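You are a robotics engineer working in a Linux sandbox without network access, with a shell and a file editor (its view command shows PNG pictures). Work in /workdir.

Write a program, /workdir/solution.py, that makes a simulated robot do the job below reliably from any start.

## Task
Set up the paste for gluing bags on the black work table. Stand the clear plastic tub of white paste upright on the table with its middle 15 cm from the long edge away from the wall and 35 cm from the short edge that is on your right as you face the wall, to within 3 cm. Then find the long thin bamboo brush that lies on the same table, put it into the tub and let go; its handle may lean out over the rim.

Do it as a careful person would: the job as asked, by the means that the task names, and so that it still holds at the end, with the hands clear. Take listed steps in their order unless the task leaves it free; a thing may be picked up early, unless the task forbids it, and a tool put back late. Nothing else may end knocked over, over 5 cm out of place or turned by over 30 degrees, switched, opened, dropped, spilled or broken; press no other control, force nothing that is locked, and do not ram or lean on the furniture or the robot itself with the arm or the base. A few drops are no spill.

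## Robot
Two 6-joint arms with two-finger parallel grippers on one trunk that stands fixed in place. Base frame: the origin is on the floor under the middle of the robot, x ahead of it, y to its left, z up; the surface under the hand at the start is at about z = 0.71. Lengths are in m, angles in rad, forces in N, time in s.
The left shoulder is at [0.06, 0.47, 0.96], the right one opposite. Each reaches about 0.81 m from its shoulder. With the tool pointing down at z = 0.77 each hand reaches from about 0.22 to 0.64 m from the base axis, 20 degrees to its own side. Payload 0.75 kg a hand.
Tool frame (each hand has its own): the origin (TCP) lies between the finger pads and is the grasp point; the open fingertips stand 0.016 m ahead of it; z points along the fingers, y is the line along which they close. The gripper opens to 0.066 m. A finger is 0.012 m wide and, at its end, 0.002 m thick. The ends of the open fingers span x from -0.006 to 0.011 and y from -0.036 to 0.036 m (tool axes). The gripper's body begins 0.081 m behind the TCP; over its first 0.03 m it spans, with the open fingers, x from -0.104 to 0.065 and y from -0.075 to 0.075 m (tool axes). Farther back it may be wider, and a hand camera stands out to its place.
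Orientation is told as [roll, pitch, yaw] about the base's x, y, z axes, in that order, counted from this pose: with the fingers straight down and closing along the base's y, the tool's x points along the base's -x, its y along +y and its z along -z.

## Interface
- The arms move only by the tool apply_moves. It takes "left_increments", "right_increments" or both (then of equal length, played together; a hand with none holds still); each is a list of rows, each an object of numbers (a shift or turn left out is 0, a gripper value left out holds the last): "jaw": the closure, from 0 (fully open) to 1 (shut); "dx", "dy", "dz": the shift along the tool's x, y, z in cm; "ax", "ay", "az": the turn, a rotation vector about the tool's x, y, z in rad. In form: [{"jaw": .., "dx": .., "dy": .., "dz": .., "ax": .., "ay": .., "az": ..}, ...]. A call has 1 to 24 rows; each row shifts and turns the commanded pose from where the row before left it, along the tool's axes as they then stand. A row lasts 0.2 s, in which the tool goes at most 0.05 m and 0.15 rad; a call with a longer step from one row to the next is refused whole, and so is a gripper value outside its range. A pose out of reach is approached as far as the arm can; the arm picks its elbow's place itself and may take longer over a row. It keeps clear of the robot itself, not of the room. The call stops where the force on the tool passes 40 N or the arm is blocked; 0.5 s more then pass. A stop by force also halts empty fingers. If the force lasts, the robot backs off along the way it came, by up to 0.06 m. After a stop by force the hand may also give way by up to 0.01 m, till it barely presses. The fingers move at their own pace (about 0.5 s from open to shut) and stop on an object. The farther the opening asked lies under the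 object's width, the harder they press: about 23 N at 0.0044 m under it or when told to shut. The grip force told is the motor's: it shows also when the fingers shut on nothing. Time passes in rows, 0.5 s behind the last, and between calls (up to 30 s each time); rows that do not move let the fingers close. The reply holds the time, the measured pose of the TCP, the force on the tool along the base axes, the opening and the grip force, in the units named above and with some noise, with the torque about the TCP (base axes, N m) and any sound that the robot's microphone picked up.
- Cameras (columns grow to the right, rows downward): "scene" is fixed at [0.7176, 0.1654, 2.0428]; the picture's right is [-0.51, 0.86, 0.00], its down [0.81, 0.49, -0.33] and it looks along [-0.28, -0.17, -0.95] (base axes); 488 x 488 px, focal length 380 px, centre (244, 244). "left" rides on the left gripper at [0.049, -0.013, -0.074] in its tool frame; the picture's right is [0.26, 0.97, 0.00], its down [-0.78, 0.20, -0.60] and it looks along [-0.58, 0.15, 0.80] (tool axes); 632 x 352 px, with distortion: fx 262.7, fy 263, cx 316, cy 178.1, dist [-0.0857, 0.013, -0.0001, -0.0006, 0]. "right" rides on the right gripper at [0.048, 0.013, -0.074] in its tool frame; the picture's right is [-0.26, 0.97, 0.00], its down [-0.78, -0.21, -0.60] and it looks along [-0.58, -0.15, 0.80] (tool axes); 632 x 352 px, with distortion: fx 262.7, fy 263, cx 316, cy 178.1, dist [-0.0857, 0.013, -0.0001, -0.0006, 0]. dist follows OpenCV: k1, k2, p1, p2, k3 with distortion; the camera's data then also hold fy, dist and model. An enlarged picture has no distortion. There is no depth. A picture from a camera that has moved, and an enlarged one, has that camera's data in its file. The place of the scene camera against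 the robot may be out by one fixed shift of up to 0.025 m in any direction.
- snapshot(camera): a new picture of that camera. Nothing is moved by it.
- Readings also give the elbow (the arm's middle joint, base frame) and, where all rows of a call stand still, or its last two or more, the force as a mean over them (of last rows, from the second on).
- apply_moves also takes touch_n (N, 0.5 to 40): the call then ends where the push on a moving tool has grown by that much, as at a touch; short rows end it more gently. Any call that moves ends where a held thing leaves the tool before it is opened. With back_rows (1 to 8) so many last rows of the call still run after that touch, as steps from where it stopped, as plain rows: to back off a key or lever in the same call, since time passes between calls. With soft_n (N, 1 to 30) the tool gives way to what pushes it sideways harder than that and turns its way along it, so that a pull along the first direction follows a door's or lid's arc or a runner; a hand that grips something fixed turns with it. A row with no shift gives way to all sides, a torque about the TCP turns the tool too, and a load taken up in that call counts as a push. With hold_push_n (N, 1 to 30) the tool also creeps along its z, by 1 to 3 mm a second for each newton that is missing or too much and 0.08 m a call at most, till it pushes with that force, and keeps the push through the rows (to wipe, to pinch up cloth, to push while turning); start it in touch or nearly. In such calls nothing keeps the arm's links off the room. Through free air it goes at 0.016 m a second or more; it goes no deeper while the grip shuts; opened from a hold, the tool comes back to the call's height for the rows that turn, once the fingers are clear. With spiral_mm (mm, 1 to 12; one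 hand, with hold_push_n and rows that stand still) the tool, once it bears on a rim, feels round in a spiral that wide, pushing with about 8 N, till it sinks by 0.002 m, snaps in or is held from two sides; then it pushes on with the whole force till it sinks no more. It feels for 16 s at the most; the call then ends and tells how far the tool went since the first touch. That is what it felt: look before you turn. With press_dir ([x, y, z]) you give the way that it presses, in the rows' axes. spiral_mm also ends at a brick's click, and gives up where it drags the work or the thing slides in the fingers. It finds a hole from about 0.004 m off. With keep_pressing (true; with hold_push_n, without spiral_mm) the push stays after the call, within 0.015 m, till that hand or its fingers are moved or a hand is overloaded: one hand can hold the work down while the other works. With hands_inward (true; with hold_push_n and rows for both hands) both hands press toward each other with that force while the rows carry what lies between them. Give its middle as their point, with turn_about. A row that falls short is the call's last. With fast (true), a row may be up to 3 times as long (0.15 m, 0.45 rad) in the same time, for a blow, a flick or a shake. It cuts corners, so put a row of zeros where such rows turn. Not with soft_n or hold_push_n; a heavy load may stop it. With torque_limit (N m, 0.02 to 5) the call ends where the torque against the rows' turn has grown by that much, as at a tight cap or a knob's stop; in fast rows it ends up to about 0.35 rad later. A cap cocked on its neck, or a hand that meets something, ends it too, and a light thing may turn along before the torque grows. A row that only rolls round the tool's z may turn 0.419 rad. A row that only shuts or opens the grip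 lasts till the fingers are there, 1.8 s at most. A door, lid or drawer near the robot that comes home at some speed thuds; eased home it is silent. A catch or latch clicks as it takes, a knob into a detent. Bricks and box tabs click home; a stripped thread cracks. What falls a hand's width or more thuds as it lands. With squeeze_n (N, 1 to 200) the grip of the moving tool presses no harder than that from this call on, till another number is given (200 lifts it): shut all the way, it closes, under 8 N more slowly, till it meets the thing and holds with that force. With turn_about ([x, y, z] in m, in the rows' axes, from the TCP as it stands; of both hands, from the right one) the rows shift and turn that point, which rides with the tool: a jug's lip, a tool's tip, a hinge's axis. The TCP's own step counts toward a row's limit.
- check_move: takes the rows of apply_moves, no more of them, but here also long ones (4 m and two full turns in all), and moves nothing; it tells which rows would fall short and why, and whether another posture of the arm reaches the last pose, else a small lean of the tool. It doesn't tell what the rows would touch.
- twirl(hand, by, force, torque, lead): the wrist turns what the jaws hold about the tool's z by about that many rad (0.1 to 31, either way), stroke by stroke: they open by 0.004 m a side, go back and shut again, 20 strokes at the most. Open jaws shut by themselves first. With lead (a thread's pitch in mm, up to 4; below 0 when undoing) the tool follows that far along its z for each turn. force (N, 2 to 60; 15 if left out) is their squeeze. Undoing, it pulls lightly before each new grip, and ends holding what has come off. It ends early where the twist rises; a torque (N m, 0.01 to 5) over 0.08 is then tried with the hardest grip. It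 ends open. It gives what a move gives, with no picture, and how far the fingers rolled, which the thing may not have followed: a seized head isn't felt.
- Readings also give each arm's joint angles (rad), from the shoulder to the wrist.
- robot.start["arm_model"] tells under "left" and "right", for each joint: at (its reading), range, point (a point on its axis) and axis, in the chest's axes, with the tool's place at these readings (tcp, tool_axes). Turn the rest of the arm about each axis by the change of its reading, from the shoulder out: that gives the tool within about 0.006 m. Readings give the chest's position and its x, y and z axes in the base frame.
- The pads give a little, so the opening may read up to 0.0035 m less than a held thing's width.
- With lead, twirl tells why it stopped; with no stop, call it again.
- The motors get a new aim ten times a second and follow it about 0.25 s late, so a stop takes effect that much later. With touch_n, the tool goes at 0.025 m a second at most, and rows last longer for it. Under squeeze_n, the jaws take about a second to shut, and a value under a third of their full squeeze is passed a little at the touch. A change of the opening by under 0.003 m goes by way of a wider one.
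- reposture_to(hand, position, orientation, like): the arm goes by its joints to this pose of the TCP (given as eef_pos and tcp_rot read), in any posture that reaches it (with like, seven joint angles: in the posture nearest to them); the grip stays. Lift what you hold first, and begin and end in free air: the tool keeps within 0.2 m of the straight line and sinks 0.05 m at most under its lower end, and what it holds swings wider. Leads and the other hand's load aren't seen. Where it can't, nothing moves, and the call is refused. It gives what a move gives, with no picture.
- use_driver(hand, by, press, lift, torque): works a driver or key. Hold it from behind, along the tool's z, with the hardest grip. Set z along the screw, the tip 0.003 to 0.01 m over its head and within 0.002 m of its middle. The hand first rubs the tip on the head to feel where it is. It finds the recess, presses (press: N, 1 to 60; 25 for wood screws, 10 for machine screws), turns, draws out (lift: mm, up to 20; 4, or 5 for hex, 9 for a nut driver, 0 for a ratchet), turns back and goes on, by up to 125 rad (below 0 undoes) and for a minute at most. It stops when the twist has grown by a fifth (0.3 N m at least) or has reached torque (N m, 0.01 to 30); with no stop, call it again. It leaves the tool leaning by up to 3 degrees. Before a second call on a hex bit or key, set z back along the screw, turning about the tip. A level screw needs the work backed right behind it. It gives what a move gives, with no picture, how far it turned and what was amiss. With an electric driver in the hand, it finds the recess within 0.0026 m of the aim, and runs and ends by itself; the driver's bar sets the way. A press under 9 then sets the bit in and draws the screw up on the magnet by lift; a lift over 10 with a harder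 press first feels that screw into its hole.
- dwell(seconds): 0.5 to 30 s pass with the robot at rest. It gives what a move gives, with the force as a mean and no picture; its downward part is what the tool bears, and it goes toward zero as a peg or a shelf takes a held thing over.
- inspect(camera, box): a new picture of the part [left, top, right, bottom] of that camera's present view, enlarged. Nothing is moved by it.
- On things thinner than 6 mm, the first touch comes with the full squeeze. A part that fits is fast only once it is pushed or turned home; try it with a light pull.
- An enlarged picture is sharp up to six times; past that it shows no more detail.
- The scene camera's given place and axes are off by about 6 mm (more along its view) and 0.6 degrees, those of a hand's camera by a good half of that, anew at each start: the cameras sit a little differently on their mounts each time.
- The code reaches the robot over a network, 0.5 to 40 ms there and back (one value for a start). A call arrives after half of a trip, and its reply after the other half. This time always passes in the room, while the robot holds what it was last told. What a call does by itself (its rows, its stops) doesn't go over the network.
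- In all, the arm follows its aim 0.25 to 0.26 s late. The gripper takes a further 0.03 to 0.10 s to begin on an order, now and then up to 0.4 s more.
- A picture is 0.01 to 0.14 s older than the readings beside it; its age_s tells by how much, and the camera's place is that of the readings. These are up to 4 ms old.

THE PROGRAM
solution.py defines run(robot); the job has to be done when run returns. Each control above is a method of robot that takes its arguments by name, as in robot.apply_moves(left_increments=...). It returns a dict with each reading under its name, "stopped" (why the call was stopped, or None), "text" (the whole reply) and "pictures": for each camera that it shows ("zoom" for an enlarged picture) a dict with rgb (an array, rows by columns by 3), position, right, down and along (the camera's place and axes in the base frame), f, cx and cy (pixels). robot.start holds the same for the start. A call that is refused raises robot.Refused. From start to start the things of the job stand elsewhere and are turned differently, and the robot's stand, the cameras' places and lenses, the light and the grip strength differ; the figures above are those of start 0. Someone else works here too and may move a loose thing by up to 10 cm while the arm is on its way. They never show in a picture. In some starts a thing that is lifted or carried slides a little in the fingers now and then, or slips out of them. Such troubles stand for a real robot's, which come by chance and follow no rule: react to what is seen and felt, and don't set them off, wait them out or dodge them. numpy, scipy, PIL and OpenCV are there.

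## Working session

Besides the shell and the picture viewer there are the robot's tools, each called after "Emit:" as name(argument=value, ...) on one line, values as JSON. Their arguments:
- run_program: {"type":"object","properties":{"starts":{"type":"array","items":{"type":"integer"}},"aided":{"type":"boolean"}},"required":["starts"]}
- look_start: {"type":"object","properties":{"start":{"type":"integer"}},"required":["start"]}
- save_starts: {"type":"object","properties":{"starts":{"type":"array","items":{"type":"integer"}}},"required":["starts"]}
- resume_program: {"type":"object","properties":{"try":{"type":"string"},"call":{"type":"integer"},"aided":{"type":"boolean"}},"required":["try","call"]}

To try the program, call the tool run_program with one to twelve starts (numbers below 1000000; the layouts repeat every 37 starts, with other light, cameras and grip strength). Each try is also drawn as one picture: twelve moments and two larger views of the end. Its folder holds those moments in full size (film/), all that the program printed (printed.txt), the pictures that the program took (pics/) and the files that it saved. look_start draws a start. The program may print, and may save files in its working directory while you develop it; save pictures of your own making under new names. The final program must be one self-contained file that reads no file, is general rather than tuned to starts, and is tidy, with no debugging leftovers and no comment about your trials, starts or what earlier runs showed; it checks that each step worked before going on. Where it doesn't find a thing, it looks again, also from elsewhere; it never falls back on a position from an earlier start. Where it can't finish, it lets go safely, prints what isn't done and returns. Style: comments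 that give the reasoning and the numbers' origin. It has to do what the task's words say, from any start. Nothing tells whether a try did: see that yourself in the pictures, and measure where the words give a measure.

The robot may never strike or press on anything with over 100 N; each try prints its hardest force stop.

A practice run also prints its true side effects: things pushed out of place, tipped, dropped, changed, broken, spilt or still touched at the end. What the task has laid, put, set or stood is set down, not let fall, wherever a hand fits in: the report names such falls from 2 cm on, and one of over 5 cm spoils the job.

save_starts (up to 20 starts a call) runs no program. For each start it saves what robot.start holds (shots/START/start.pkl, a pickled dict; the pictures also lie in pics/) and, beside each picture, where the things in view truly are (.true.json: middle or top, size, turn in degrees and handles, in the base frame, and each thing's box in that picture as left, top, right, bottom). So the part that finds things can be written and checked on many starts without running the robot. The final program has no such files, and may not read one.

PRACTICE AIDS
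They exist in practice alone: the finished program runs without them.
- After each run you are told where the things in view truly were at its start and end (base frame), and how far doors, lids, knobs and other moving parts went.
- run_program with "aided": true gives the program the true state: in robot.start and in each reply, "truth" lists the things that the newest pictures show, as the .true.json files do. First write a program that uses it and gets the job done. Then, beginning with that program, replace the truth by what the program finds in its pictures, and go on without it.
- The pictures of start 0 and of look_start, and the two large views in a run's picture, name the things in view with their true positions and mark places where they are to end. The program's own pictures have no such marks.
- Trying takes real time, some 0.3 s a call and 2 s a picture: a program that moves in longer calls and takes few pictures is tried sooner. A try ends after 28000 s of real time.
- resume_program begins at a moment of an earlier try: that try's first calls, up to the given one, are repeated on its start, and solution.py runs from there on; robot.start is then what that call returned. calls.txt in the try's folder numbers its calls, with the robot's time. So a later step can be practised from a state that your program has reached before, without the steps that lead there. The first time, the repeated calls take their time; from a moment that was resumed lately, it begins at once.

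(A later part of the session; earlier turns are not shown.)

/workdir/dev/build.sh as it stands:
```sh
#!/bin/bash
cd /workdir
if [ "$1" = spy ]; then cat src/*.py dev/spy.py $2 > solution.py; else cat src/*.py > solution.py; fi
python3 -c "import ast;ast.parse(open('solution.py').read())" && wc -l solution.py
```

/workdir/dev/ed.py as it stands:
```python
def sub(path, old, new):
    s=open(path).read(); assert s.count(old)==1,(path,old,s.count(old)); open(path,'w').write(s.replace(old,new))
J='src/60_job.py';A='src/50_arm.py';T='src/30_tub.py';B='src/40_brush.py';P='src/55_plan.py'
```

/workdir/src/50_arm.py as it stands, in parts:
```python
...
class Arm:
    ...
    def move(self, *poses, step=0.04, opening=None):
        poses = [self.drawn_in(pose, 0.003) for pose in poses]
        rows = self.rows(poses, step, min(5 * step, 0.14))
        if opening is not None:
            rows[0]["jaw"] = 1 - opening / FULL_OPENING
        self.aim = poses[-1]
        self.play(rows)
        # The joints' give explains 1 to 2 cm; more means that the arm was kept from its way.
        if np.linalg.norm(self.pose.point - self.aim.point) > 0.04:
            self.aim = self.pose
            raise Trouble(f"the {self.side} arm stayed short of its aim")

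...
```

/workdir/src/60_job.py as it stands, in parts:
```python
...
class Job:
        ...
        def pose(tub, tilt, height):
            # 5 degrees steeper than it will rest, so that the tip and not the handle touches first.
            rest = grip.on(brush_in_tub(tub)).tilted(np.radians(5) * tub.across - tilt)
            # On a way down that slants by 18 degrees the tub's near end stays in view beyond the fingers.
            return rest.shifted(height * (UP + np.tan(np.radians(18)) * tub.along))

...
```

```bash
cd /workdir && sed -n '28,200p' runs/012_start44/trace.txt | cut -c1-260; echo; sed -n '28,80p' runs/012_start41/trace.txt | cut -c1-230
```

```text
#24 apply t=37.9 l [0.1217, 0.2174, 1.0141] o=0.0659 F=[3.6, -13.1, 3.4]
#25 snaps scene
#26 inspe
#27 inspe
    survey tub [ 0.4337 -0.1379  0.71  ] -90 off [5. 2.] brush (array([ 0.4839, -0.3985,  0.7157]), 105, 0)
#28 check every row is in reach
#29 apply t=43.9 r [0.5095, -0.5017, 0.8338] o=0.0659 F=[-16.0, 1.9, 1.1]
#30 snaps right
    see_brush [ 6. 11.  0.] yaw 2.9 tilt [0.3 0.1] at [ 0.4715 -0.3957  0.7157]
#31 apply t=46.1 r [0.4733, -0.389, 0.7757] o=0.034 F=[3.9, -0.9, 4.4] | B [0.457, -0.388, 0.715] y105 t0 z0.709
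#32 snaps right
    see_brush [ 4. -3.  0.] yaw 0.2 tilt [0.3 0.1] at [ 0.4734 -0.3914  0.7157]
#33 apply t=47.3 r [0.4685, -0.3835, 0.7385] o=0.034 F=[-3.8, -2.1, 5.1] | B [0.399, -0.365, 0.715] y104 t0 z0.709
#34 snaps right
Looking again: the brush isn't where it was.
#35 apply t=49.7 r [0.468, -0.3906, 0.8645] o=0.034 F=[-0.7, 1.3, -9.1]
#36 apply t=53.2 r [0.1211, -0.2248, 1.0178] o=0.0659 F=[-1.2, -9.3, -6.3]
#37 snaps scene
#38 inspe
#39 inspe
    survey tub [ 0.4213 -0.1351  0.71  ] -90 off [5. 2.] brush (array([ 0.3912, -0.3646,  0.7157]), 104, 0)
#40 check every row is in reach
#41 apply t=59.0 r [0.416, -0.4667, 0.8353] o=0.0659 F=[-9.5, 0.5, 4.1]
#42 snaps right
    see_brush [-2. -1.  0.] yaw 3.5 tilt [0.6 0.1] at [ 0.3926 -0.3664  0.7157]
#43 apply t=61.2 r [0.3966, -0.3582, 0.7754] o=0.034 F=[1.8, 0.0, 4.8]
#44 snaps right
    see_brush [ 5. -6.  0.] yaw -0.4 tilt [0.6 0.1] at [ 0.3972 -0.3602  0.7157]
#45 apply t=62.4 r [0.3902, -0.3554, 0.7389] o=0.034 F=[-8.8, -2.1, 6.3]
#46 apply t=63.1 r [0.3935, -0.3534, 0.7369] o=0.034 F=[-9.1, -3.6, 5.7]
#47 snaps right
    see_brush [ 7. -1.  0.] yaw 0.0 tilt [0.6 0.1] at [ 0.3974 -0.3581  0.7157]
#48 apply t=66.1 r [0.3953, -0.3516, 0.7277] o=0.034 F=[-3.8, -1.4, 6.5] push
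#49 apply t=67.0 r [0.3953, -0.3513, 0.7276] o=0.02 F=[-3.4, -3.2, 5.4]
#50 apply t=68.5 r [0.3955, -0.3513, 0.7268] o=0.0204 F=[-6.2, -3.2, 11.8] push
#51 apply t=69.3 r [0.3922, -0.3519, 0.7268] o=0.0085 F=[-2.4, 0.1, 1.3] STOP stopped in row 1 (right hand): the force on the tool passed its limit at 40 N (the readings are from after the stop); the commanded pose is now the measured one [stops so far: 1, the
#52 apply t=70.0 r [0.3923, -0.3523, 0.727] o=0.0344 F=[-1.5, -0.9, -0.6] [stops so far: 1, the hardest at 40 N] | B [0.396, -0.365, 0.715] y104 t0 z0.709
Looking again: the right arm stopped: stopped in row 1 (right hand): the force on the tool passed its limit at 40 N (the readings are from after the stop); the commanded pose is now the measured one.
#53 apply t=72.3 r [0.392, -0.3628, 0.8699] o=0.0344 F=[0.0, -1.4, -8.4] [stops so far: 1, the hardest at 40 N]
#54 apply t=75.9 r [0.1193, -0.2255, 1.0184] o=0.0659 F=[-1.7, -9.0, -5.6] [stops so far: 1, the hardest at 40 N]
#55 snaps scene
#56 inspe
#57 inspe
    survey tub [ 0.4227 -0.1369  0.71  ] -90 off [5. 2.] brush (array([ 0.3892, -0.3669,  0.7157]), 104, 0)
#58 check every row is in reach
#59 apply t=81.5 r [0.4138, -0.4728, 0.8372] o=0.0659 F=[-10.2, 0.7, 3.3] [stops so far: 1, the hardest at 40 N]
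#60 snaps right
    see_brush [-0.  0.  0.] yaw 3.4 tilt [0.3 0.1] at [ 0.3887 -0.367   0.7157]
#61 apply t=83.7 r [0.3911, -0.3613, 0.7748] o=0.034 F=[3.5, -1.1, 5.3] [stops so far: 1, the hardest at 40 N]
#62 snaps right
    see_brush [ 3. -6.  0.] yaw -0.1 tilt [0.3 0.1] at [ 0.3938 -0.3623  0.7157]
#63 apply t=84.9 r [0.3874, -0.3574, 0.7403] o=0.034 F=[-3.7, -1.8, 5.7] [stops so far: 1, the hardest at 40 N]
#64 apply t=85.6 r [0.3882, -0.3553, 0.7364] o=0.034 F=[-8.6, -3.1, 6.0] [stops so far: 1, the hardest at 40 N]
#65 apply t=86.3 r [0.3929, -0.354, 0.7375] o=0.034 F=[-10.0, -2.7, 4.2] [stops so far: 1, the hardest at 40 N]
#66 snaps right
    see_brush [ 7. -2.  0.] yaw 0.1 tilt [0.3 0.1] at [ 0.3943 -0.3585  0.7157]
#67 apply t=89.3 r [0.3918, -0.3525, 0.7283] o=0.034 F=[-6.8, -2.8, 6.8] push [stops so far: 1, the hardest at 40 N]
#68 apply t=90.0 r [0.3918, -0.3529, 0.7278] o=0.02 F=[-9.7, -3.1, 7.0] [stops so far: 1, the hardest at 40 N]
#69 apply t=91.5 r [0.3921, -0.3521, 0.7268] o=0.0204 F=[-9.0, -3.5, 10.6] push [stops so far: 1, the hardest at 40 N]
#70 apply t=92.4 r [0.3906, -0.3521, 0.7268] o=0.0089 F=[-10.0, -3.8, 13.1] [stops so far: 1, the hardest at 40 N] | B [0.394, -0.365, 0.716] y104 t1 z0.71
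#71 apply t=94.7 r [0.3882, -0.3527, 0.8756] o=0.0085 F=[-1.4, 1.9, -9.0] [stops so far: 1, the hardest at 40 N] | T [0.43, -0.139, 0.745] y-90 t0 z0.71 | B [0.392, -0.364, 0.864] y105 t1 z0.857
#72 apply t=96.7 r [0.4227, -0.1488, 0.89] o=0.0085 F=[-12.7, -14.3, -0.4] [stops so far: 1, the hardest at 40 N] | B [0.421, -0.163, 0.883] y88 t27 z0.82
#73 snaps right
    see_tub [  0. -13.  -0.] yaw 2.4 tilt [ 1.9 -2.3] at [ 0.4353 -0.1366  0.7097]
#74 apply t=98.8 r [0.4372, -0.1654, 0.8222] o=0.0085 F=[3.2, 3.4, 4.5] [stops so far: 1, the hardest at 40 N] | B [0.436, -0.18, 0.816] y91 t28 z0.75
#75 snaps right
    see_tub [-9.  8. -1.] yaw -1.1 tilt [0.2 2.3] at [ 0.4277 -0.1457  0.7083]
#76 apply t=100.0 r [0.4377, -0.1664, 0.821] o=0.0092 F=[3.2, 4.4, 5.2] [stops so far: 1, the hardest at 40 N] | B [0.436, -0.181, 0.815] y91 t28 z0.748
#77 apply t=102.1 r [0.4259, -0.1949, 0.7661] o=0.0056 F=[-9.8, -8.4, 0.5] STOP stopped in row 5 (right hand): the held thing left the tool; the commanded pose is now the measured one [stops so far: 1, the hardest at 40 N] [stopped in row 5 (right hand): the h
#78 apply t=103.2 r [0.4262, -0.1946, 0.7668] o=0.03 F=[-6.3, -7.2, 0.5] [stops so far: 1, the hardest at 40 N] | B [0.425, -0.19, 0.766] y89 t23 z0.711
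#79 apply t=105.1 r [0.423, -0.1773, 0.8664] o=0.03 F=[-0.6, -1.3, -8.8] [stops so far: 1, the hardest at 40 N]
#80 apply t=108.4 r [0.1215, -0.219, 1.0189] o=0.0659 F=[4.1, 11.3, 2.8] [stops so far: 1, the hardest at 40 N]
#81 snaps scene
#82 inspe
#83 inspe
FAULT shift
    survey tub [ 0.4224 -0.1381  0.71  ] -90 off [-10.  39.] brush (array([ 0.4162, -0.1897,  0.7652]), 89, -22)
#84 check every row is in reach
#85 apply t=113.6 l [0.3277, -0.0613, 0.8997] o=0.0659 F=[-13.7, 21.8, -2.8] [stops so far: 1, the hardest at 40 N]
#86 snaps left
    see_tub [ 3.  6. 14.] yaw 1.8 tilt [-1.4 -1.7] at [ 0.4281 -0.1408  0.7238]
#87 apply t=116.2 l [0.4229, -0.0241, 0.8223] o=0.0659 F=[-20.4, 21.0, 1.6] [stops so far: 1, the hardest at 40 N]
#88 snaps left
    see_tub [-1.  0. -8.] yaw -0.5 tilt [ 1.4 -2. ] at [ 0.4283 -0.1394  0.7156]
#89 apply t=118.2 l [0.4285, -0.0407, 0.7766] o=0.0659 F=[-18.0, 21.2, 4.7] [stops so far: 1, the hardest at 40 N]
#90 apply t=118.9 l [0.4283, -0.046, 0.7718] o=0.0659 F=[-7.6, 8.6, 5.4] [stops so far: 1, the hardest at 40 N]
#91 snaps left
    see_tub [ 1.  2. -0.] yaw 0.3 tilt [ 1.8 -1.7] at [ 0.43   -0.1407  0.7155]
#92 apply t=120.5 l [0.4288, -0.0483, 0.7735] o=0.0044 F=[-17.6, 20.0, 4.9] [stops so far: 1, the hardest at 40 N] | T [0.429, -0.145, 0.746] y-91 t1 z0.709 | B [0.423, -0.194, 0.767] y88 t22 z0.713
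#93 apply t=121.5 l [0.4252, -0.0433, 0.7749] o=0.0048 F=[-1.3, 2.6, -4.7] [stops so far: 1, the hardest at 40 N] | T [0.425, -0.139, 0.747] y-92 t1 z0.709 | B [0.419, -0.189, 0.767] y88 t21 z0.714
#94 apply t=122.4 l [0.4259, -0.0434, 0.7834] o=0.0044 F=[12.7, -14.1, -9.7] [stops so far: 1, the hardest at 40 N] | T [0.426, -0.138, 0.75] y-91 t4 z0.707 | B [0.42, -0.189, 0.767] y88 t19 z0.721
#95 apply t=123.3 l [0.4259, -0.0451, 0.7913] o=0.0044 F=[14.8, -18.1, -9.7] [stops so far: 1, the hardest at 40 N] | T [0.427, -0.14, 0.759] y-91 t4 z0.717 | B [0.421, -0.191, 0.777] y89 t19 z0.729
#96 apply t=128.7 l [0.4322, -0.0532, 0.7741] o=0.0044 F=[-19.2, 21.8, 7.4] push [stops so far: 1, the hardest at 40 N] | T [0.434, -0.149, 0.747] y-91 t2 z0.708 | B [0.428, -0.199, 0.768] y88 t22 z0.713
#97 apply t=131.8 l [0.433, -0.0541, 0.7736] o=0.0044 F=[-13.4, 15.3, 6.8] push [stops so far: 1, the hardest at 40 N] | T [0.435, -0.15, 0.747] y-91 t2 z0.709 | B [0.429, -0.2, 0.768] y88 t23 z0.713
#98 apply t=133.3 l [0.4329, -0.0539, 0.773] o=0.0503 F=[5.8, -6.1, -0.1] [stops so far: 1, the hardest at 40 N] | T [0.436, -0.151, 0.745] y-91 t0 z0.71 | B [0.429, -0.2, 0.766] y88 t23 z0.711
Looking again: the left arm stayed short of its aim.
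#99 apply t=135.0 l [0.4291, -0.0219, 0.8471] o=0.0503 F=[-3.2, 2.1, -8.6] [stops so far: 1, the hardest at 40 N]
#100 apply t=137.8 l [0.1244, 0.2177, 1.0128] o=0.0659 F=[3.9, -13.2, 3.5] [stops so far: 1, the hardest at 40 N]
#101 snaps scene
#102 inspe
#103 inspe
    survey tub [ 0.4342 -0.151   0.71  ] -91 off [ 0. 45.] brush (array([ 0.426 , -0.2019,  0.7652]), 88, -22)
#104 check every row is in reach
#105 apply t=143.7 r [0.3726, -0.2424, 0.9192] o=0.0659 F=[-9.7, -8.0, 0.9] [stops so far: 1, the hardest at 40 N]
#106 snaps right
    see_tub [-8.  3.  0.] yaw 2.5 tilt [ 3.5 -0.8] at [ 0.4376 -0.1435  0.7104]
#107 apply t=146.1 r [0.3591, -0.1459, 0.8244] o=0.0659 F=[-6.3, -10.7, 3.2] [stops so far: 1, the hardest at 40 N]
#108 snaps right
    see_tub [-3.  3. -3.] yaw -0.2 tilt [ 5.  -1.1] at [ 0.4408 -0.1408  0.7073]
#109 apply t=148.2 r [0.3754, -0.1409, 0.7703] o=0.0659 F=[-9.0, -9.7, 6.1] [stops so far: 1, the hardest at 40 N]
#110 apply t=148.9 r [0.3782, -0.1422, 0.7637] o=0.0659 F=[-7.9, -9.9, 5.4] [stops so far: 1, the hardest at 40 N]
#111 snaps right
    see_tub [-16.   1.  -2.] yaw -2.0 tilt [4.7 0.9] at [ 0.4411 -0.1244  0.7054]
#112 apply t=150.8 r [0.3791, -0.1405, 0.7633] o=0.0022 F=[-2.2, -2.6, 3.6] [stops so far: 1, the hardest at 40 N] | T [0.439, -0.149, 0.746] y-90 t0 z0.71 | B [0.432, -0.199, 0.767] y88 t23 z0.711
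#113 apply t=151.8 r [0.375, -0.146, 0.7678] o=0.0022 F=[4.4, 5.5, -10.4] [stops so far: 1, the hardest at 40 N] | T [0.435, -0.154, 0.75] y-90 t2 z0.711 | B [0.429, -0.203, 0.772] y89 t24 z0.714
#114 apply t=152.7 r [0.3785, -0.1429, 0.7872] o=0.0022 F=[8.0, 8.9, -9.6] [stops so far: 1, the hardest at 40 N] | T [0.439, -0.151, 0.77] y-90 t1 z0.734 | B [0.432, -0.2, 0.792] y88 t23 z0.735
#115 apply t=153.8 r [0.3345, -0.1418, 0.7905] o=0.0022 F=[8.4, 12.6, -7.9] [stops so far: 1, the hardest at 40 N] | T [0.395, -0.15, 0.774] y-90 t1 z0.737 | B [0.388, -0.2, 0.795] y88 t23 z0.738
#116 apply t=159.1 r [0.3372, -0.1366, 0.7788] o=0.0022 F=[-0.2, -1.0, 4.0] push [stops so far: 1, the hardest at 40 N] | T [0.398, -0.145, 0.763] y-90 t2 z0.724 | B [0.39, -0.195, 0.783] y87 t22 z0.729
#117 apply t=163.4 r [0.3376, -0.1364, 0.7628] o=0.0022 F=[-0.3, -1.7, 6.5] push [stops so far: 1, the hardest at 40 N] | T [0.398, -0.145, 0.747] y-90 t2 z0.709 | B [0.39, -0.195, 0.767] y87 t22 z0.713
#118 apply t=164.5 r [0.3363, -0.1367, 0.762] o=0.05 F=[-4.1, -6.3, 5.0] [stops so far: 1, the hardest at 40 N] | T [0.399, -0.144, 0.745] y-90 t0 z0.71 | B [0.391, -0.194, 0.766] y88 t23 z0.711
#119 apply t=166.4 r [0.3159, -0.1381, 0.8631] o=0.05 F=[0.6, -0.2, -7.8] [stops so far: 1, the hardest at 40 N]
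#120 apply t=169.7 r [0.1222, -0.2194, 1.0141] o=0.0659 F=[4.1, 11.4, 2.1] [stops so far: 1, the hardest at 40 N]
#121 snaps scene
#122 inspe
#123 inspe
    survey tub [ 0.3997 -0.1371  0.71  ] -90 off [-6.  8.] brush (array([ 0.392 , -0.1882,  0.7652]), 88, -22)
Done: the tub stands 10 mm from its place, with the brush in it.

#24 apply t=38.2 l [0.369, -0.0236, 0.8503] o=0.05 F=[-2.6, 0.6, -9.0]
#25 apply t=40.7 l [0.1217, 0.2148, 1.0134] o=0.066 F=[3.8, -13.1, 2.8]
#26 snaps scene
#27 inspe
#28 inspe
    survey tub [ 0.3762 -0.1487  0.71  ] -91 off [8. 3.] brush (array([ 0.484 , -0.3624,  0.7157]), -77, 0)
#29 check every row is in reach
#30 apply t=46.4 r [0.5057, -0.4634, 0.8337] o=0.066 F=[-14.4, -0.4, 1.4]
#31 snaps right
    see_brush [4. 9. 0.] yaw 0.6 tilt [0. 0.] at [ 0.4933 -0.3644  0.7157]
#32 apply t=48.6 r [0.4948, -0.3658, 0.773] o=0.034 F=[-4.2, -0.9, 5.5]
#33 snaps right
    see_brush [-11.   2.   0.] yaw 0.2 tilt [0. 0.] at [ 0.4927 -0.3538  0.7157]
#34 apply t=49.8 r [0.4975, -0.3739, 0.7417] o=0.034 F=[-2.4, 0.5, 5.8]
#35 apply t=50.6 r [0.4957, -0.3755, 0.7357] o=0.034 F=[-13.0, -3.4, 6.0]
#36 snaps right
    see_brush [ 0. -0.  0.] yaw 0.2 tilt [0. 0.] at [ 0.4949 -0.3641  0.7157]
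#37 apply t=53.5 r [0.4956, -0.3765, 0.7273] o=0.0332 F=[-9.1, -0.4, 9.1] push
#38 apply t=54.5 r [0.497, -0.3771, 0.7271] o=0.0202 F=[-7.4, -1.8, 6.2]
#39 apply t=56.0 r [0.4973, -0.377, 0.727] o=0.0196 F=[-11.0, -0.8, 9.7] push
#40 apply t=56.9 r [0.4979, -0.377, 0.7267] o=0.0084 F=[-10.2, -2.3, 7.9] | B [0.492, -0.359, 0.716] y-77 t0 z0.71
#41 apply t=59.2 r [0.4947, -0.3785, 0.8689] o=0.0 F=[0.1, 0.7, -8.4] | B [0.492, -0.394, 0.716] y-74 t0 z0.71
Looking again: the brush isn't in the right hand.
#42 apply t=59.9 r [0.4962, -0.3772, 0.8754] o=0.0 F=[5.2, 1.7, 3.9] STOP stopped in row 1 (right hand): the held thing left the tool; the commanded pose is now the measured one [stopped in row 1 (right hand): the held thing left 
Looking again: the right arm stopped: stopped in row 1 (right hand): the held thing left the tool; the commanded pose is now the measured one.
#43 apply t=61.2 r [0.4923, -0.3709, 0.916] o=0.0 F=[0.1, -1.3, -9.6]
#44 apply t=64.8 r [0.1204, -0.2237, 1.0104] o=0.0656 F=[1.5, 1.1, -8.9]
#45 snaps scene
#46 inspe
#47 inspe
    survey tub [ 0.3856 -0.1506  0.71  ] -91 off [8. 3.] brush (array([ 0.4946, -0.3985,  0.7157]), -74, 0)
#48 check every row is in reach
#49 apply t=69.8 r [0.4613, -0.2919, 0.8342] o=0.0656 F=[-12.3, -6.8, 0.6]
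#50 snaps right
    see_brush [-10.   3.   0.] yaw 0.4 tilt [2.2 0.6] at [ 0.4951 -0.3877  0.7157]
#51 apply t=71.9 r [0.494, -0.3817, 0.7687] o=0.0336 F=[2.8, 2.3, 5.3]
#52 snaps right
    see_brush [-1. -0.  0.] yaw 1.2 tilt [2.2 0.6] at [ 0.4944 -0.3863  0.7157]
#53 apply t=73.1 r [0.4943, -0.3931, 0.7387] o=0.0336 F=[-9.0, -1.9, 5.7]
#54 apply t=73.8 r [0.4954, -0.3945, 0.7357] o=0.0336 F=[-10.4, -3.1, 6.4]
#55 snaps right
    see_brush [ 0. -2.  0.] yaw 0.1 tilt [2.2 0.6] at [ 0.4933 -0.3882  0.7157]
#56 apply t=76.8 r [0.4971, -0.3968, 0.7301] o=0.0328 F=[-15.3, -3.0, 9.0] push
#57 apply t=77.5 r [0.4985, -0.3968, 0.7296] o=0.0198 F=[-3.9, -0.6, 6.2]
#58 apply t=79.0 r [0.4989, -0.3968, 0.7294] o=0.0192 F=[-9.1, -0.7, 11.3] push
#59 apply t=79.9 r [0.4996, -0.3962, 0.7293] o=0.0084 F=[-5.5, 0.2, 8.8] | B [0.495, -0.392, 0.716] y-74 t1 z0.71
#60 apply t=82.2 r [0.4955, -0.3987, 0.8706] o=0.0084 F=[-0.8, 0.4, -8.5] | B [0.49, -0.393, 0.856] y-73 t2 z0.848
#61 apply t=87.2 r [0.3877, -0.1563, 0.8877] o=0.0084 F=[-11.4, -12.6, -1.8] | B [0.387, -0.174, 0.882] y89 t28 z0.816
#62 snaps right
    see_tub [-13.  11.   3.] yaw 0.1 tilt [-0.2  5.7] at [ 0.3747 -0.1522  0.713 ]
#63 apply t=89.4 r [0.3737, -0.1875, 0.8241] o=0.0084 F=[1.3, 2.2, 5.8] | B [0.374, -0.206, 0.817] y86 t27 z0.752
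#64 snaps right
    see_tub [ 8.  1. -3.] yaw 1.4 tilt [1.5 7.2] at [ 0.3738 -0.1444  0.7101]
```

```bash
cd /workdir && python3 - <<'E'
exec(open('dev/ed.py').read())
sub(A,'''        # The joints' give explains 1 to 2 cm; more means that the arm was kept from its way.
        if np.linalg.norm(self.pose.point - self.aim.point) > 0.04:''','''        # Friction and load explain up to 4 cm at long reach; more means that the arm was kept from its way.
        if np.linalg.norm(self.pose.point - self.aim.point) > 0.06:''')
E
grep -h "held thing left" runs/009_*/trace.txt runs/01[012]_*/trace.txt | grep "^#" | cut -c1-110
(echo "FAULT='drop'"; cat dev/fault.py) > /tmp/f.py; dev/build.sh spy /tmp/f.py
```

```text
#49 apply t=62.9 r [0.3592, -0.1849, 0.8848] o=0.0 F=[-12.2, -10.3, 0.1] STOP stopped in row 9 (right hand): t
#48 apply t=56.7 r [0.3877, -0.1084, 0.7705] o=0.0067 F=[-2.2, -2.4, 0.5] STOP stopped in row 3 (right hand): 
#45 apply t=54.4 r [0.5633, -0.2945, 0.8623] o=0.0 F=[1.6, 0.4, 1.0] STOP stopped in row 9 (right hand): the h
#55 apply t=71.4 r [0.5435, -0.3526, 0.8624] o=0.0 F=[2.4, 0.6, 1.1] STOP stopped in row 9 (right hand): the h
#58 apply t=76.5 r [0.448, -0.0956, 0.7608] o=0.0064 F=[20.0, 21.4, 0.4] STOP stopped in row 3 (right hand): t
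#53 apply t=74.8 r [0.2392, -0.2722, 0.8778] o=0.0 F=[1.1, 1.8, 4.5] STOP stopped in row 9 (right hand): the h
#70 apply t=99.5 r [0.285, -0.318, 0.8795] o=0.0 F=[0.1, 0.4, 4.2] STOP stopped in row 9 (right hand): the hel
#42 apply t=59.9 r [0.4962, -0.3772, 0.8754] o=0.0 F=[5.2, 1.7, 3.9] STOP stopped in row 1 (right hand): the h
#39 apply t=55.6 r [0.5527, -0.1859, 0.8415] o=0.0 F=[4.7, 2.2, 5.1] STOP stopped in row 9 (right hand): the h
#77 apply t=102.1 r [0.4259, -0.1949, 0.7661] o=0.0056 F=[-9.8, -8.4, 0.5] STOP stopped in row 5 (right hand):
1363 solution.py
```

Emit:
run_program(starts=[46,48,49,50,51,52,53,54], aided=true)

```text
start 46: the program ran to its end; ended at 99 s after 76 calls; force stops 0; side effects: brush was dropped, not set down; bamboo paste brush was let fall 9 cm into its place; picture: runs/013_start46/film.png
truly, at the start (base frame, m): clear paste tub middle [0.401, 0.092, 0.745], turned -90.0 degrees; black work table top [0.66, 0.1, 0.71], turned -90.0 degrees; bamboo paste brush middle [0.518, -0.3, 0.715], turned -171.0 degrees
truly, at the end (base frame, m): clear paste tub middle [0.445, -0.16, 0.745], turned -92.0 degrees; black work table top [0.66, 0.1, 0.71], turned -90.0 degrees; bamboo paste brush middle [0.449, -0.21, 0.766], turned 92.0 degrees
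#0 start | T [0.401, 0.092, 0.745] y-90 t0 z0.71 | B [0.518, -0.3, 0.715] y-171 t0 z0.709
FAULT drop
Looking again: the brush isn't in the right hand.
Done: the tub stands 9 mm from its place, with the brush in it.

start 48: the program ran to its end; ended at 114 s after 86 calls; force stops 0; side effects: brush was dropped, not set down; bamboo paste brush was let fall 6 cm into its place; picture: runs/013_start48/film.png
truly, at the start (base frame, m): clear paste tub middle [0.352, 0.197, 0.745], turned -90.0 degrees; black work table top [0.609, 0.15, 0.71], turned -90.0 degrees; bamboo paste brush middle [0.603, -0.303, 0.715], turned 91.0 degrees; yellow card former middle [0.598, 0.143, 0.711], turned 0.0 degrees; unfinished paper bag middle [0.598, 0.015, 0.712], its own corners [[0.594, -0.05, 0.716], [0.602, -0.05, 0.716], [0.703, 0.15, 0.711], [0.493, 0.15, 0.711]], 85% lying open
truly, at the end (base frame, m): clear paste tub middle [0.393, -0.109, 0.745], turned -91.0 degrees; black work table top [0.609, 0.15, 0.71], turned -90.0 degrees; bamboo paste brush middle [0.391, -0.06, 0.766], turned -90.0 degrees
#0 start | T [0.352, 0.197, 0.745] y-90 t0 z0.71 | B [0.603, -0.303, 0.715] y91 t0 z0.709
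Looking again: the brush isn't where it was.
FAULT drop
Looking again: the brush isn't in the right hand.
Done: the tub stands 9 mm from its place, with the brush in it.

start 49: the program ran to its end; ended at 118 s after 90 calls; force stops 0; side effects: none; picture: runs/013_start49/film.png
truly, at the start (base frame, m): clear paste tub middle [0.351, 0.116, 0.745], turned -90.0 degrees; black work table top [0.61, 0.15, 0.71], turned -90.0 degrees; bamboo paste brush middle [0.504, -0.307, 0.715], turned -179.0 degrees; paper bag middle [0.772, -0.248, 0.79], its own corners [[0.705, -0.236, 0.792], [0.704, -0.244, 0.792], [0.891, -0.369, 0.79], [0.916, -0.16, 0.789]], 81% lying open; yellow card former middle [0.598, 0.142, 0.711], turned 0.0 degrees; unfinished paper bag middle [0.598, 0.015, 0.712], its own corners [[0.594, -0.05, 0.716], [0.602, -0.05, 0.716], [0.703, 0.15, 0.711], [0.493, 0.15, 0.711]], 85% lying open; paper bag middle [0.808, -0.278, 0.793], its own corners [[0.741, -0.268, 0.794], [0.743, -0.26, 0.794], [0.96, -0.203, 0.792], [0.916, -0.409, 0.788]], 80% lying open; paper bag middle [0.817, -0.255, 0.769], turned 81.0 degrees; paper bag middle [0.825, -0.263, 0.78], turned 84.0 degrees; paper bag middle [0.815, -0.265, 0.763], turned 83.0 degrees; paper bag middle [0.828, -0.257, 0.786], turned 83.0 degrees
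truly, at the end (base frame, m): clear paste tub middle [0.388, -0.108, 0.745], turned -91.0 degrees; black work table top [0.61, 0.15, 0.71], turned -90.0 degrees; bamboo paste brush middle [0.396, -0.158, 0.766], turned 94.0 degrees
#0 start | T [0.351, 0.116, 0.745] y-90 t0 z0.71 | B [0.504, -0.307, 0.715] y-179 t0 z0.709
Looking again: the right arm stopped: stopped in row 9 (right hand): the held thing left the tool; the command
FAULT drop
Looking again: the brush isn't in the right hand.
Done: the tub stands 8 mm from its place, with the brush in it.

start 50: the program ran to its end; ended at 97 s after 71 calls; force stops 0; side effects: brush was dropped, not set down; bamboo paste brush was let fall 10 cm into its place; picture: runs/013_start50/film.png
truly, at the start (base frame, m): clear paste tub middle [0.351, 0.258, 0.745], turned -90.0 degrees; black work table top [0.609, 0.15, 0.71], turned -90.0 degrees; bamboo paste brush middle [0.538, -0.396, 0.715], turned -23.0 degrees; yellow card former middle [0.598, 0.143, 0.711], turned 0.0 degrees; unfinished paper bag middle [0.598, 0.015, 0.712], its own corners [[0.594, -0.05, 0.716], [0.602, -0.05, 0.716], [0.703, 0.15, 0.711], [0.493, 0.15, 0.711]], 85% lying open
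truly, at the end (base frame, m): clear paste tub middle [0.395, -0.101, 0.745], turned -91.0 degrees; black work table top [0.609, 0.15, 0.71], turned -90.0 degrees; bamboo paste brush middle [0.394, -0.151, 0.766], turned 90.0 degrees
#0 start | T [0.351, 0.258, 0.745] y-90 t0 z0.71 | B [0.538, -0.396, 0.715] y-23 t0 z0.709
FAULT drop
Looking again: the brush isn't in the right hand.
Done: the tub stands 6 mm from its place, with the brush in it.

start 51: the program ran to its end; ended at 93 s after 71 calls; force stops 0; side effects: none; picture: runs/013_start51/film.png
truly, at the start (base frame, m): clear paste tub middle [0.387, 0.078, 0.745], turned -90.0 degrees; black work table top [0.61, 0.15, 0.71], turned -90.0 degrees; bamboo paste brush middle [0.488, -0.401, 0.715], turned 24.0 degrees
truly, at the end (base frame, m): clear paste tub middle [0.387, -0.104, 0.745], turned -92.0 degrees; black work table top [0.61, 0.15, 0.71], turned -90.0 degrees; bamboo paste brush middle [0.375, -0.153, 0.766], turned 87.0 degrees
#0 start | T [0.387, 0.078, 0.745] y-90 t0 z0.71 | B [0.488, -0.401, 0.715] y24 t0 z0.709
FAULT drop
Looking again: the brush isn't in the right hand.
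Done: the tub stands 5 mm from its place, with the brush in it.

start 52: the program ran to its end; ended at 96 s after 72 calls; force stops 0; side effects: none; picture: runs/013_start52/film.png
truly, at the start (base frame, m): clear paste tub middle [0.468, 0.025, 0.745], turned -90.0 degrees; black work table top [0.66, 0.15, 0.71], turned -90.0 degrees; bamboo paste brush middle [0.551, -0.363, 0.715], turned -180.0 degrees
truly, at the end (base frame, m): clear paste tub middle [0.444, -0.097, 0.745], turned -91.0 degrees; black work table top [0.66, 0.15, 0.71], turned -90.0 degrees; bamboo paste brush middle [0.441, -0.146, 0.766], turned 90.0 degrees
#0 start | T [0.468, 0.025, 0.745] y-90 t0 z0.71 | B [0.551, -0.363, 0.715] y-180 t0 z0.709
FAULT drop
Looking again: the brush isn't in the right hand.
Done: the tub stands 5 mm from its place, with the brush in it.

start 53: the program ran to its end; ended at 150 s after 110 calls; force stops 0; side effects: none; picture: runs/013_start53/film.png
truly, at the start (base frame, m): clear paste tub middle [0.385, 0.263, 0.745], turned -90.0 degrees; black work table top [0.66, 0.15, 0.71], turned -90.0 degrees; bamboo paste brush middle [0.443, -0.353, 0.715], turned -175.0 degrees
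truly, at the end (base frame, m): clear paste tub middle [0.448, -0.096, 0.745], turned -90.0 degrees; black work table top [0.66, 0.15, 0.71], turned -90.0 degrees; bamboo paste brush middle [0.439, -0.145, 0.767], turned 89.0 degrees
#0 start | T [0.385, 0.263, 0.745] y-90 t0 z0.71 | B [0.443, -0.353, 0.715] y-175 t0 z0.709
Looking again: the right arm stopped: stopped in row 9 (right hand): the held thing left the tool; the command
FAULT drop
Looking again: the brush isn't in the right hand.
Done: the tub stands 9 mm from its place, with the brush in it.

start 54: the program ran to its end; ended at 162 s after 123 calls; force stops 1, the hardest at 47 N; side effects: brush was dropped, not set down; bamboo paste brush was let fall 9 cm into its place; picture: runs/013_start54/film.png
truly, at the start (base frame, m): clear paste tub middle [0.376, 0.117, 0.745], turned -90.0 degrees; black work table top [0.609, 0.15, 0.71], turned -90.0 degrees; bamboo paste brush middle [0.574, -0.266, 0.715], turned 113.0 degrees; paper bag middle [0.772, -0.248, 0.79], its own corners [[0.705, -0.236, 0.792], [0.704, -0.244, 0.792], [0.891, -0.369, 0.79], [0.916, -0.16, 0.789]], 81% lying open; yellow card former middle [0.598, 0.143, 0.711], turned 0.0 degrees; unfinished paper bag middle [0.598, 0.015, 0.712], its own corners [[0.594, -0.05, 0.716], [0.602, -0.05, 0.716], [0.703, 0.15, 0.711], [0.493, 0.15, 0.711]], 85% lying open; paper bag middle [0.808, -0.278, 0.793], its own corners [[0.741, -0.268, 0.794], [0.743, -0.26, 0.794], [0.96, -0.202, 0.792], [0.916, -0.409, 0.788]], 80% lying open; paper bag middle [0.817, -0.255, 0.769], turned 81.0 degrees; paper bag middle [0.815, -0.265, 0.763], turned 83.0 degrees; paper bag middle [0.828, -0.257, 0.786], turned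 83.0 degrees
truly, at the end (base frame, m): clear paste tub middle [0.393, -0.091, 0.745], turned -89.0 degrees; black work table top [0.609, 0.15, 0.71], turned -90.0 degrees; bamboo paste brush middle [0.396, -0.111, 0.786], turned 103.0 degrees
#0 start | T [0.376, 0.117, 0.745] y-90 t0 z0.71 | B [0.574, -0.266, 0.715] y113 t0 z0.709
FAULT drop
Looking again: the brush isn't in the right hand.
Looking again: the brush isn't where it was.
Looking again: the brush isn't where it was.
Looking again: the brush isn't where it was.
Looking again: the brush isn't where it was.
Looking again: the brush isn't where it was.
Looking again: the brush isn't where it was.
Looking again: the right arm stopped: stopped in row 5 (right hand): the force on the tool passed its limit at
Not done: the brush isn't laid in the tub.
```

```bash
cd /workdir && sed -n '/FAULT/,$p' runs/013_start54/trace.txt | cut -c1-200; for s in 49 51 52 53 46; do echo == $s; sed -n '/FAULT/,$p' runs/013_start$s/trace.txt | grep -E "survey|see_|Look|Done" | cut -c1-200; done
```

```text
FAULT drop
#47 apply t=63.5 r [0.3853, -0.0797, 0.8875] o=0.0297 F=[3.2, 4.1, 4.2] | B [0.393, -0.115, 0.786] y103 t0 z0.779
#48 apply t=64.5 r [0.3854, -0.0795, 0.8873] o=0.0 F=[2.3, 3.6, 3.8]
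Looking again: the brush isn't in the right hand.
#49 apply t=68.0 r [0.1228, -0.2191, 1.0135] o=0.066 F=[3.7, 11.8, 3.9]
#50 snaps scene
#51 inspe
#52 inspe
    survey tub [ 0.3979 -0.0851  0.71  ] -89 off [-5. -1.] brush (array([ 0.3958, -0.1178,  0.7582]), 109, -20)
#53 check every row is in reach
#54 apply t=73.7 r [0.4258, -0.2169, 0.9129] o=0.066 F=[-14.4, -9.4, -2.3]
#55 snaps right
    see_brush [  4. -10.  -0.] yaw -9.7 tilt [-10.7  -3.6] at [ 0.4043 -0.1107  0.7568]
#56 apply t=76.1 r [0.4056, -0.0969, 0.8081] o=0.0338 F=[4.8, 4.2, 4.9]
#57 snaps right
Looking again: the brush isn't where it was.
#58 apply t=77.7 r [0.4022, -0.103, 0.8554] o=0.0338 F=[-2.3, -1.4, -8.1] | B [0.393, -0.115, 0.785] y103 t0 z0.779
#59 apply t=80.8 r [0.1214, -0.2193, 1.0147] o=0.066 F=[4.0, 11.8, 3.3]
#60 snaps scene
#61 inspe
#62 inspe
    survey tub [ 0.4065 -0.078   0.71  ] -89 off [-5. -1.] brush (array([ 0.4043, -0.1107,  0.7582]), 109, -20)
#63 check every row is in reach
#64 apply t=86.4 r [0.4344, -0.2091, 0.9118] o=0.066 F=[-13.8, -10.1, -2.9]
#65 snaps right
    see_brush [ 2.  1. -0.] yaw -9.0 tilt [-10.7  -3.6] at [ 0.4029 -0.1091  0.7575]
#66 apply t=88.7 r [0.408, -0.1136, 0.8161] o=0.0338 F=[3.3, 3.2, 6.5]
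#67 snaps right
Looking again: the brush isn't where it was.
#68 apply t=90.3 r [0.4054, -0.1186, 0.8568] o=0.0338 F=[-2.1, -2.1, -7.6]
#69 apply t=93.4 r [0.1224, -0.2198, 1.0141] o=0.066 F=[2.8, 11.6, 3.3]
#70 snaps scene
#71 inspe
#72 inspe
    survey tub [ 0.405  -0.0763  0.71  ] -89 off [-5. -1.] brush (array([ 0.4029, -0.1091,  0.7582]), 109, -20)
#73 check every row is in reach
#74 apply t=99.0 r [0.434, -0.2089, 0.9127] o=0.066 F=[-13.7, -9.8, -2.4]
#75 snaps right
    see_brush [-1. -0.  0.] yaw -9.0 tilt [-10.7  -3.6] at [ 0.4034 -0.11    0.7586]
#76 apply t=101.3 r [0.4087, -0.1143, 0.8166] o=0.0338 F=[4.5, 3.4, 4.0]
#77 snaps right
Looking again: the brush isn't where it was.
#78 apply t=102.9 r [0.405, -0.1191, 0.8572] o=0.0338 F=[-2.2, -1.9, -8.3]
#79 apply t=106.0 r [0.1222, -0.2198, 1.0142] o=0.066 F=[2.9, 12.2, 2.8]
#80 snaps scene
#81 inspe
#82 inspe
    survey tub [ 0.4056 -0.0772  0.71  ] -89 off [-5. -1.] brush (array([ 0.4034, -0.11  ,  0.7582]), 109, -20)
#83 check every row is in reach
#84 apply t=111.8 r [0.4332, -0.2086, 0.9132] o=0.066 F=[-15.3, -8.9, -3.6]
#85 snaps right
    see_brush [0. 0. 0.] yaw -9.1 tilt [-10.7  -3.6] at [ 0.4033 -0.1099  0.7582]
#86 apply t=114.0 r [0.4089, -0.114, 0.8168] o=0.0338 F=[4.3, 2.4, 5.3]
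#87 snaps right
    see_brush [ 0. 11. -0.] yaw -0.7 tilt [-10.7  -3.6] at [ 0.3923 -0.1116  0.7581]
#88 apply t=115.6 r [0.3941, -0.1147, 0.7693] o=0.0338 F=[4.4, 3.7, 4.8]
#89 apply t=116.3 r [0.3915, -0.1141, 0.7634] o=0.0338 F=[2.1, 2.1, 4.8]
#90 snaps right
Looking again: the brush isn't where it was.
#91 apply t=118.3 r [0.3896, -0.1193, 0.8585] o=0.0338 F=[-1.2, -2.0, -8.9]
#92 apply t=121.5 r [0.1222, -0.2196, 1.015] o=0.066 F=[4.1, 11.6, 3.9]
#93 snaps scene
#94 inspe
#95 inspe
    survey tub [ 0.4054 -0.0771  0.71  ] -89 off [-5. -1.] brush (array([ 0.4033, -0.1099,  0.7582]), 109, -20)
#96 check every row is in reach
#97 apply t=127.2 r [0.4329, -0.2089, 0.9128] o=0.066 F=[-14.6, -10.1, -2.2]
#98 snaps right
    see_brush [-0. -0.  0.] yaw -9.0 tilt [-10.7  -3.6] at [ 0.4034 -0.1098  0.7582]
#99 apply t=129.5 r [0.4081, -0.114, 0.8181] o=0.0338 F=[4.5, 3.6, 3.6]
#100 snaps right
Looking again: the brush isn't where it was.
#101 apply t=131.1 r [0.4053, -0.1179, 0.8579] o=0.0338 F=[-3.2, -1.0, -8.4]
#102 apply t=134.2 r [0.1226, -0.2193, 1.0151] o=0.066 F=[3.8, 11.9, 3.5]
#103 snaps scene
#104 inspe
#105 inspe
    survey tub [ 0.4055 -0.0771  0.71  ] -89 off [-5. -1.] brush (array([ 0.4034, -0.1098,  0.7582]), 109, -20)
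#106 check every row is in reach
#107 apply t=140.0 r [0.433, -0.2081, 0.915] o=0.066 F=[-15.2, -9.8, -1.9]
#108 snaps right
    see_brush [-1.  0.  0.] yaw -9.0 tilt [-10.7  -3.6] at [ 0.4033 -0.1108  0.7585]
#109 apply t=142.2 r [0.4084, -0.114, 0.8184] o=0.0338 F=[3.9, 2.6, 4.7]
#110 snaps right
Looking again: the brush isn't where it was.
#111 apply t=143.8 r [0.4055, -0.1178, 0.8588] o=0.0338 F=[-2.1, -1.5, -8.4]
#112 apply t=147.0 r [0.122, -0.2185, 1.0158] o=0.066 F=[3.4, 12.6, 3.4]
#113 snaps scene
#114 inspe
#115 inspe
    survey tub [ 0.4054 -0.078   0.71  ] -89 off [-5. -1.] brush (array([ 0.4033, -0.1108,  0.7582]), 109, -20)
#116 check every row is in reach
#117 apply t=152.8 r [0.4331, -0.2087, 0.9139] o=0.066 F=[-14.3, -9.9, -2.9]
#118 snaps right
    see_brush [-0. -0. -0.] yaw -9.1 tilt [-10.7  -3.6] at [ 0.4033 -0.1108  0.7582]
#119 apply t=155.2 r [0.4052, -0.0961, 0.811] o=0.0338 F=[4.1, 3.5, 3.4]
#120 snaps right
    see_brush [ 0. 13.  0.] yaw -0.5 tilt [-10.7  -3.6] at [ 0.3906 -0.1128  0.7582]
#121 apply t=157.0 r [0.4061, -0.0921, 0.8059] o=0.034 F=[-5.0, -6.0, 5.6] STOP stopped in row 5 (right hand): the force on the tool passed its limit at 47 N (the readings are from after the stop); th
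Looking again: the right arm stopped: stopped in row 5 (right hand): the force on the tool passed its limit at 47 N (the readings are from after the stop); the commanded pose is now the measured one.
#122 apply t=158.5 r [0.4015, -0.0974, 0.8606] o=0.0338 F=[-2.3, -1.8, -9.2] [stops so far: 1, the hardest at 47 N] | T [0.393, -0.091, 0.745] y-89 t0 z0.71 | B [0.396, -0.111, 0.786] y103 t0 z0.779
#123 apply t=161.7 r [0.1224, -0.2161, 1.0173] o=0.066 F=[3.1, 12.2, 3.3] [stops so far: 1, the hardest at 47 N]
Not done: the brush isn't laid in the tub.
== 49
Looking again: the brush isn't in the right hand.
    survey tub [ 0.3858 -0.0986  0.71  ] -91 off [ 6. -3.] brush (array([ 0.3884, -0.0497,  0.7641]), -91, -21)
    see_brush [-1. 11.  0.] yaw 0.8 tilt [0. 0.] at [ 0.3995 -0.0494  0.7643]
    see_brush [ 5. -7.  0.] yaw 1.2 tilt [0. 0.] at [ 0.3926 -0.054   0.7625]
    see_brush [10. -3.  0.] yaw 0.3 tilt [0. 0.] at [ 0.3901 -0.0588  0.7606]
    see_tub [-1.  1.  3.] yaw -0.2 tilt [ 0.5 -1.9] at [ 0.3964 -0.0991  0.7125]
    see_tub [-9. -1. -1.] yaw 1.0 tilt [ 0.2 -5.7] at [ 0.3971 -0.1081  0.7113]
    survey tub [ 0.3961 -0.1003  0.71  ] -92 off [ 8. -3.] brush (array([ 0.4043, -0.1519,  0.7652]), 93, -22)
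Done: the tub stands 8 mm from its place, with the brush in it.
== 51
Looking again: the brush isn't in the right hand.
    survey tub [ 0.3807 -0.0878  0.71  ] 87 off [ 1. -3.] brush (array([ 0.3852, -0.0972,  0.7857]), 93, 0)
    see_brush [-17.   7.   0.] yaw 4.0 tilt [-1.3 -0.1] at [ 0.3793 -0.1141  0.7857]
    see_brush [ 5. -9.  0.] yaw 0.1 tilt [-1.3 -0.1] at [ 0.3873 -0.1086  0.7857]
    see_brush [13. -2.  0.] yaw 0.1 tilt [-1.3 -0.1] at [ 0.3886 -0.0999  0.7857]
    see_tub [  2. -10.   4.] yaw 4.9 tilt [ 1.8 -3.7] at [ 0.3852 -0.1036  0.7141]
    see_tub [-1.  8. -1.] yaw 1.0 tilt [ 2.5 -0.7] at [ 0.3777 -0.1046  0.7136]
    survey tub [ 0.3744 -0.1075  0.71  ] 88 off [ 4. -3.] brush (array([ 0.362 , -0.1581,  0.7652]), 87, -22)
Done: the tub stands 5 mm from its place, with the brush in it.
== 52
Looking again: the brush isn't in the right hand.
    survey tub [ 0.4442 -0.089   0.71  ] -91 off [-4.  6.] brush (array([ 0.4546, -0.0395,  0.7646]), -88, -22)
    see_brush [-0. -4.  0.] yaw -0.6 tilt [0. 0.] at [ 0.4511 -0.0396  0.7646]
    see_brush [0. 5. 0.] yaw -0.6 tilt [0. 0.] at [ 0.4559 -0.0395  0.7646]
    see_brush [ 6. -0.  0.] yaw 0.6 tilt [0. 0.] at [ 0.4558 -0.045   0.7624]
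    see_tub [-5. -6. -3.] yaw 1.4 tilt [-0.7 -3.5] at [ 0.4461 -0.0945  0.7075]
    see_tub [-0.  7.  0.] yaw 0.3 tilt [-0.4 -0.6] at [ 0.4394 -0.0947  0.7077]
    survey tub [ 0.439  -0.0918  0.71  ] -92 off [-2.  5.] brush (array([ 0.4354, -0.1419,  0.7646]), 89, -22)
Done: the tub stands 5 mm from its place, with the brush in it.
== 53
Looking again: the brush isn't in the right hand.
    survey tub [ 0.4481 -0.0869  0.71  ] -90 off [-5.  5.] brush (array([ 0.4373, -0.0789,  0.7857]), -97, 0)
    see_brush [9. 3. 0.] yaw 2.3 tilt [0. 0.] at [ 0.4392 -0.088   0.7857]
    see_brush [ 4. -3.  0.] yaw 0.1 tilt [0. 0.] at [ 0.4356 -0.0915  0.7857]
    see_brush [ 2. -0.  0.] yaw -0.0 tilt [0. 0.] at [ 0.4354 -0.0902  0.7857]
    see_tub [ 9. 17. -9.] yaw 3.0 tilt [1.5 4. ] at [ 0.4334 -0.0873  0.7012]
    see_tub [-4. -3. -2.] yaw -0.0 tilt [0.2 5.2] at [ 0.4366 -0.0907  0.6988]
    survey tub [ 0.4529 -0.0975  0.71  ] -90 off [-4.  7.] brush (array([ 0.4437, -0.1458,  0.7641]), 89, -21)
Done: the tub stands 9 mm from its place, with the brush in it.
== 46
Looking again: the brush isn't in the right hand.
    survey tub [ 0.4465 -0.163   0.71  ] 87 off [7. 4.] brush (array([ 0.4646, -0.1778,  0.7857]), -74, 0)
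    see_brush [-1.  3.  0.] yaw 0.2 tilt [3.8 1.1] at [ 0.4669 -0.1759  0.7857]
    see_brush [4. 0. 0.] yaw 0.9 tilt [3.8 1.1] at [ 0.4686 -0.1801  0.7857]
    see_brush [ 7. -1.  0.] yaw 0.5 tilt [3.8 1.1] at [ 0.4683 -0.1829  0.7857]
    see_tub [-3. -8.  3.] yaw 1.6 tilt [ 3.4 -0.1] at [ 0.4567 -0.1644  0.7128]
    see_tub [ 3. -1.  0.] yaw 0.9 tilt [ 4.8 -3.1] at [ 0.4583 -0.1612  0.7129]
    survey tub [ 0.4485 -0.1618  0.71  ] -92 off [8. 3.] brush (array([ 0.4514, -0.2127,  0.7646]), 91, -22)
Done: the tub stands 9 mm from its place, with the brush in it.
```

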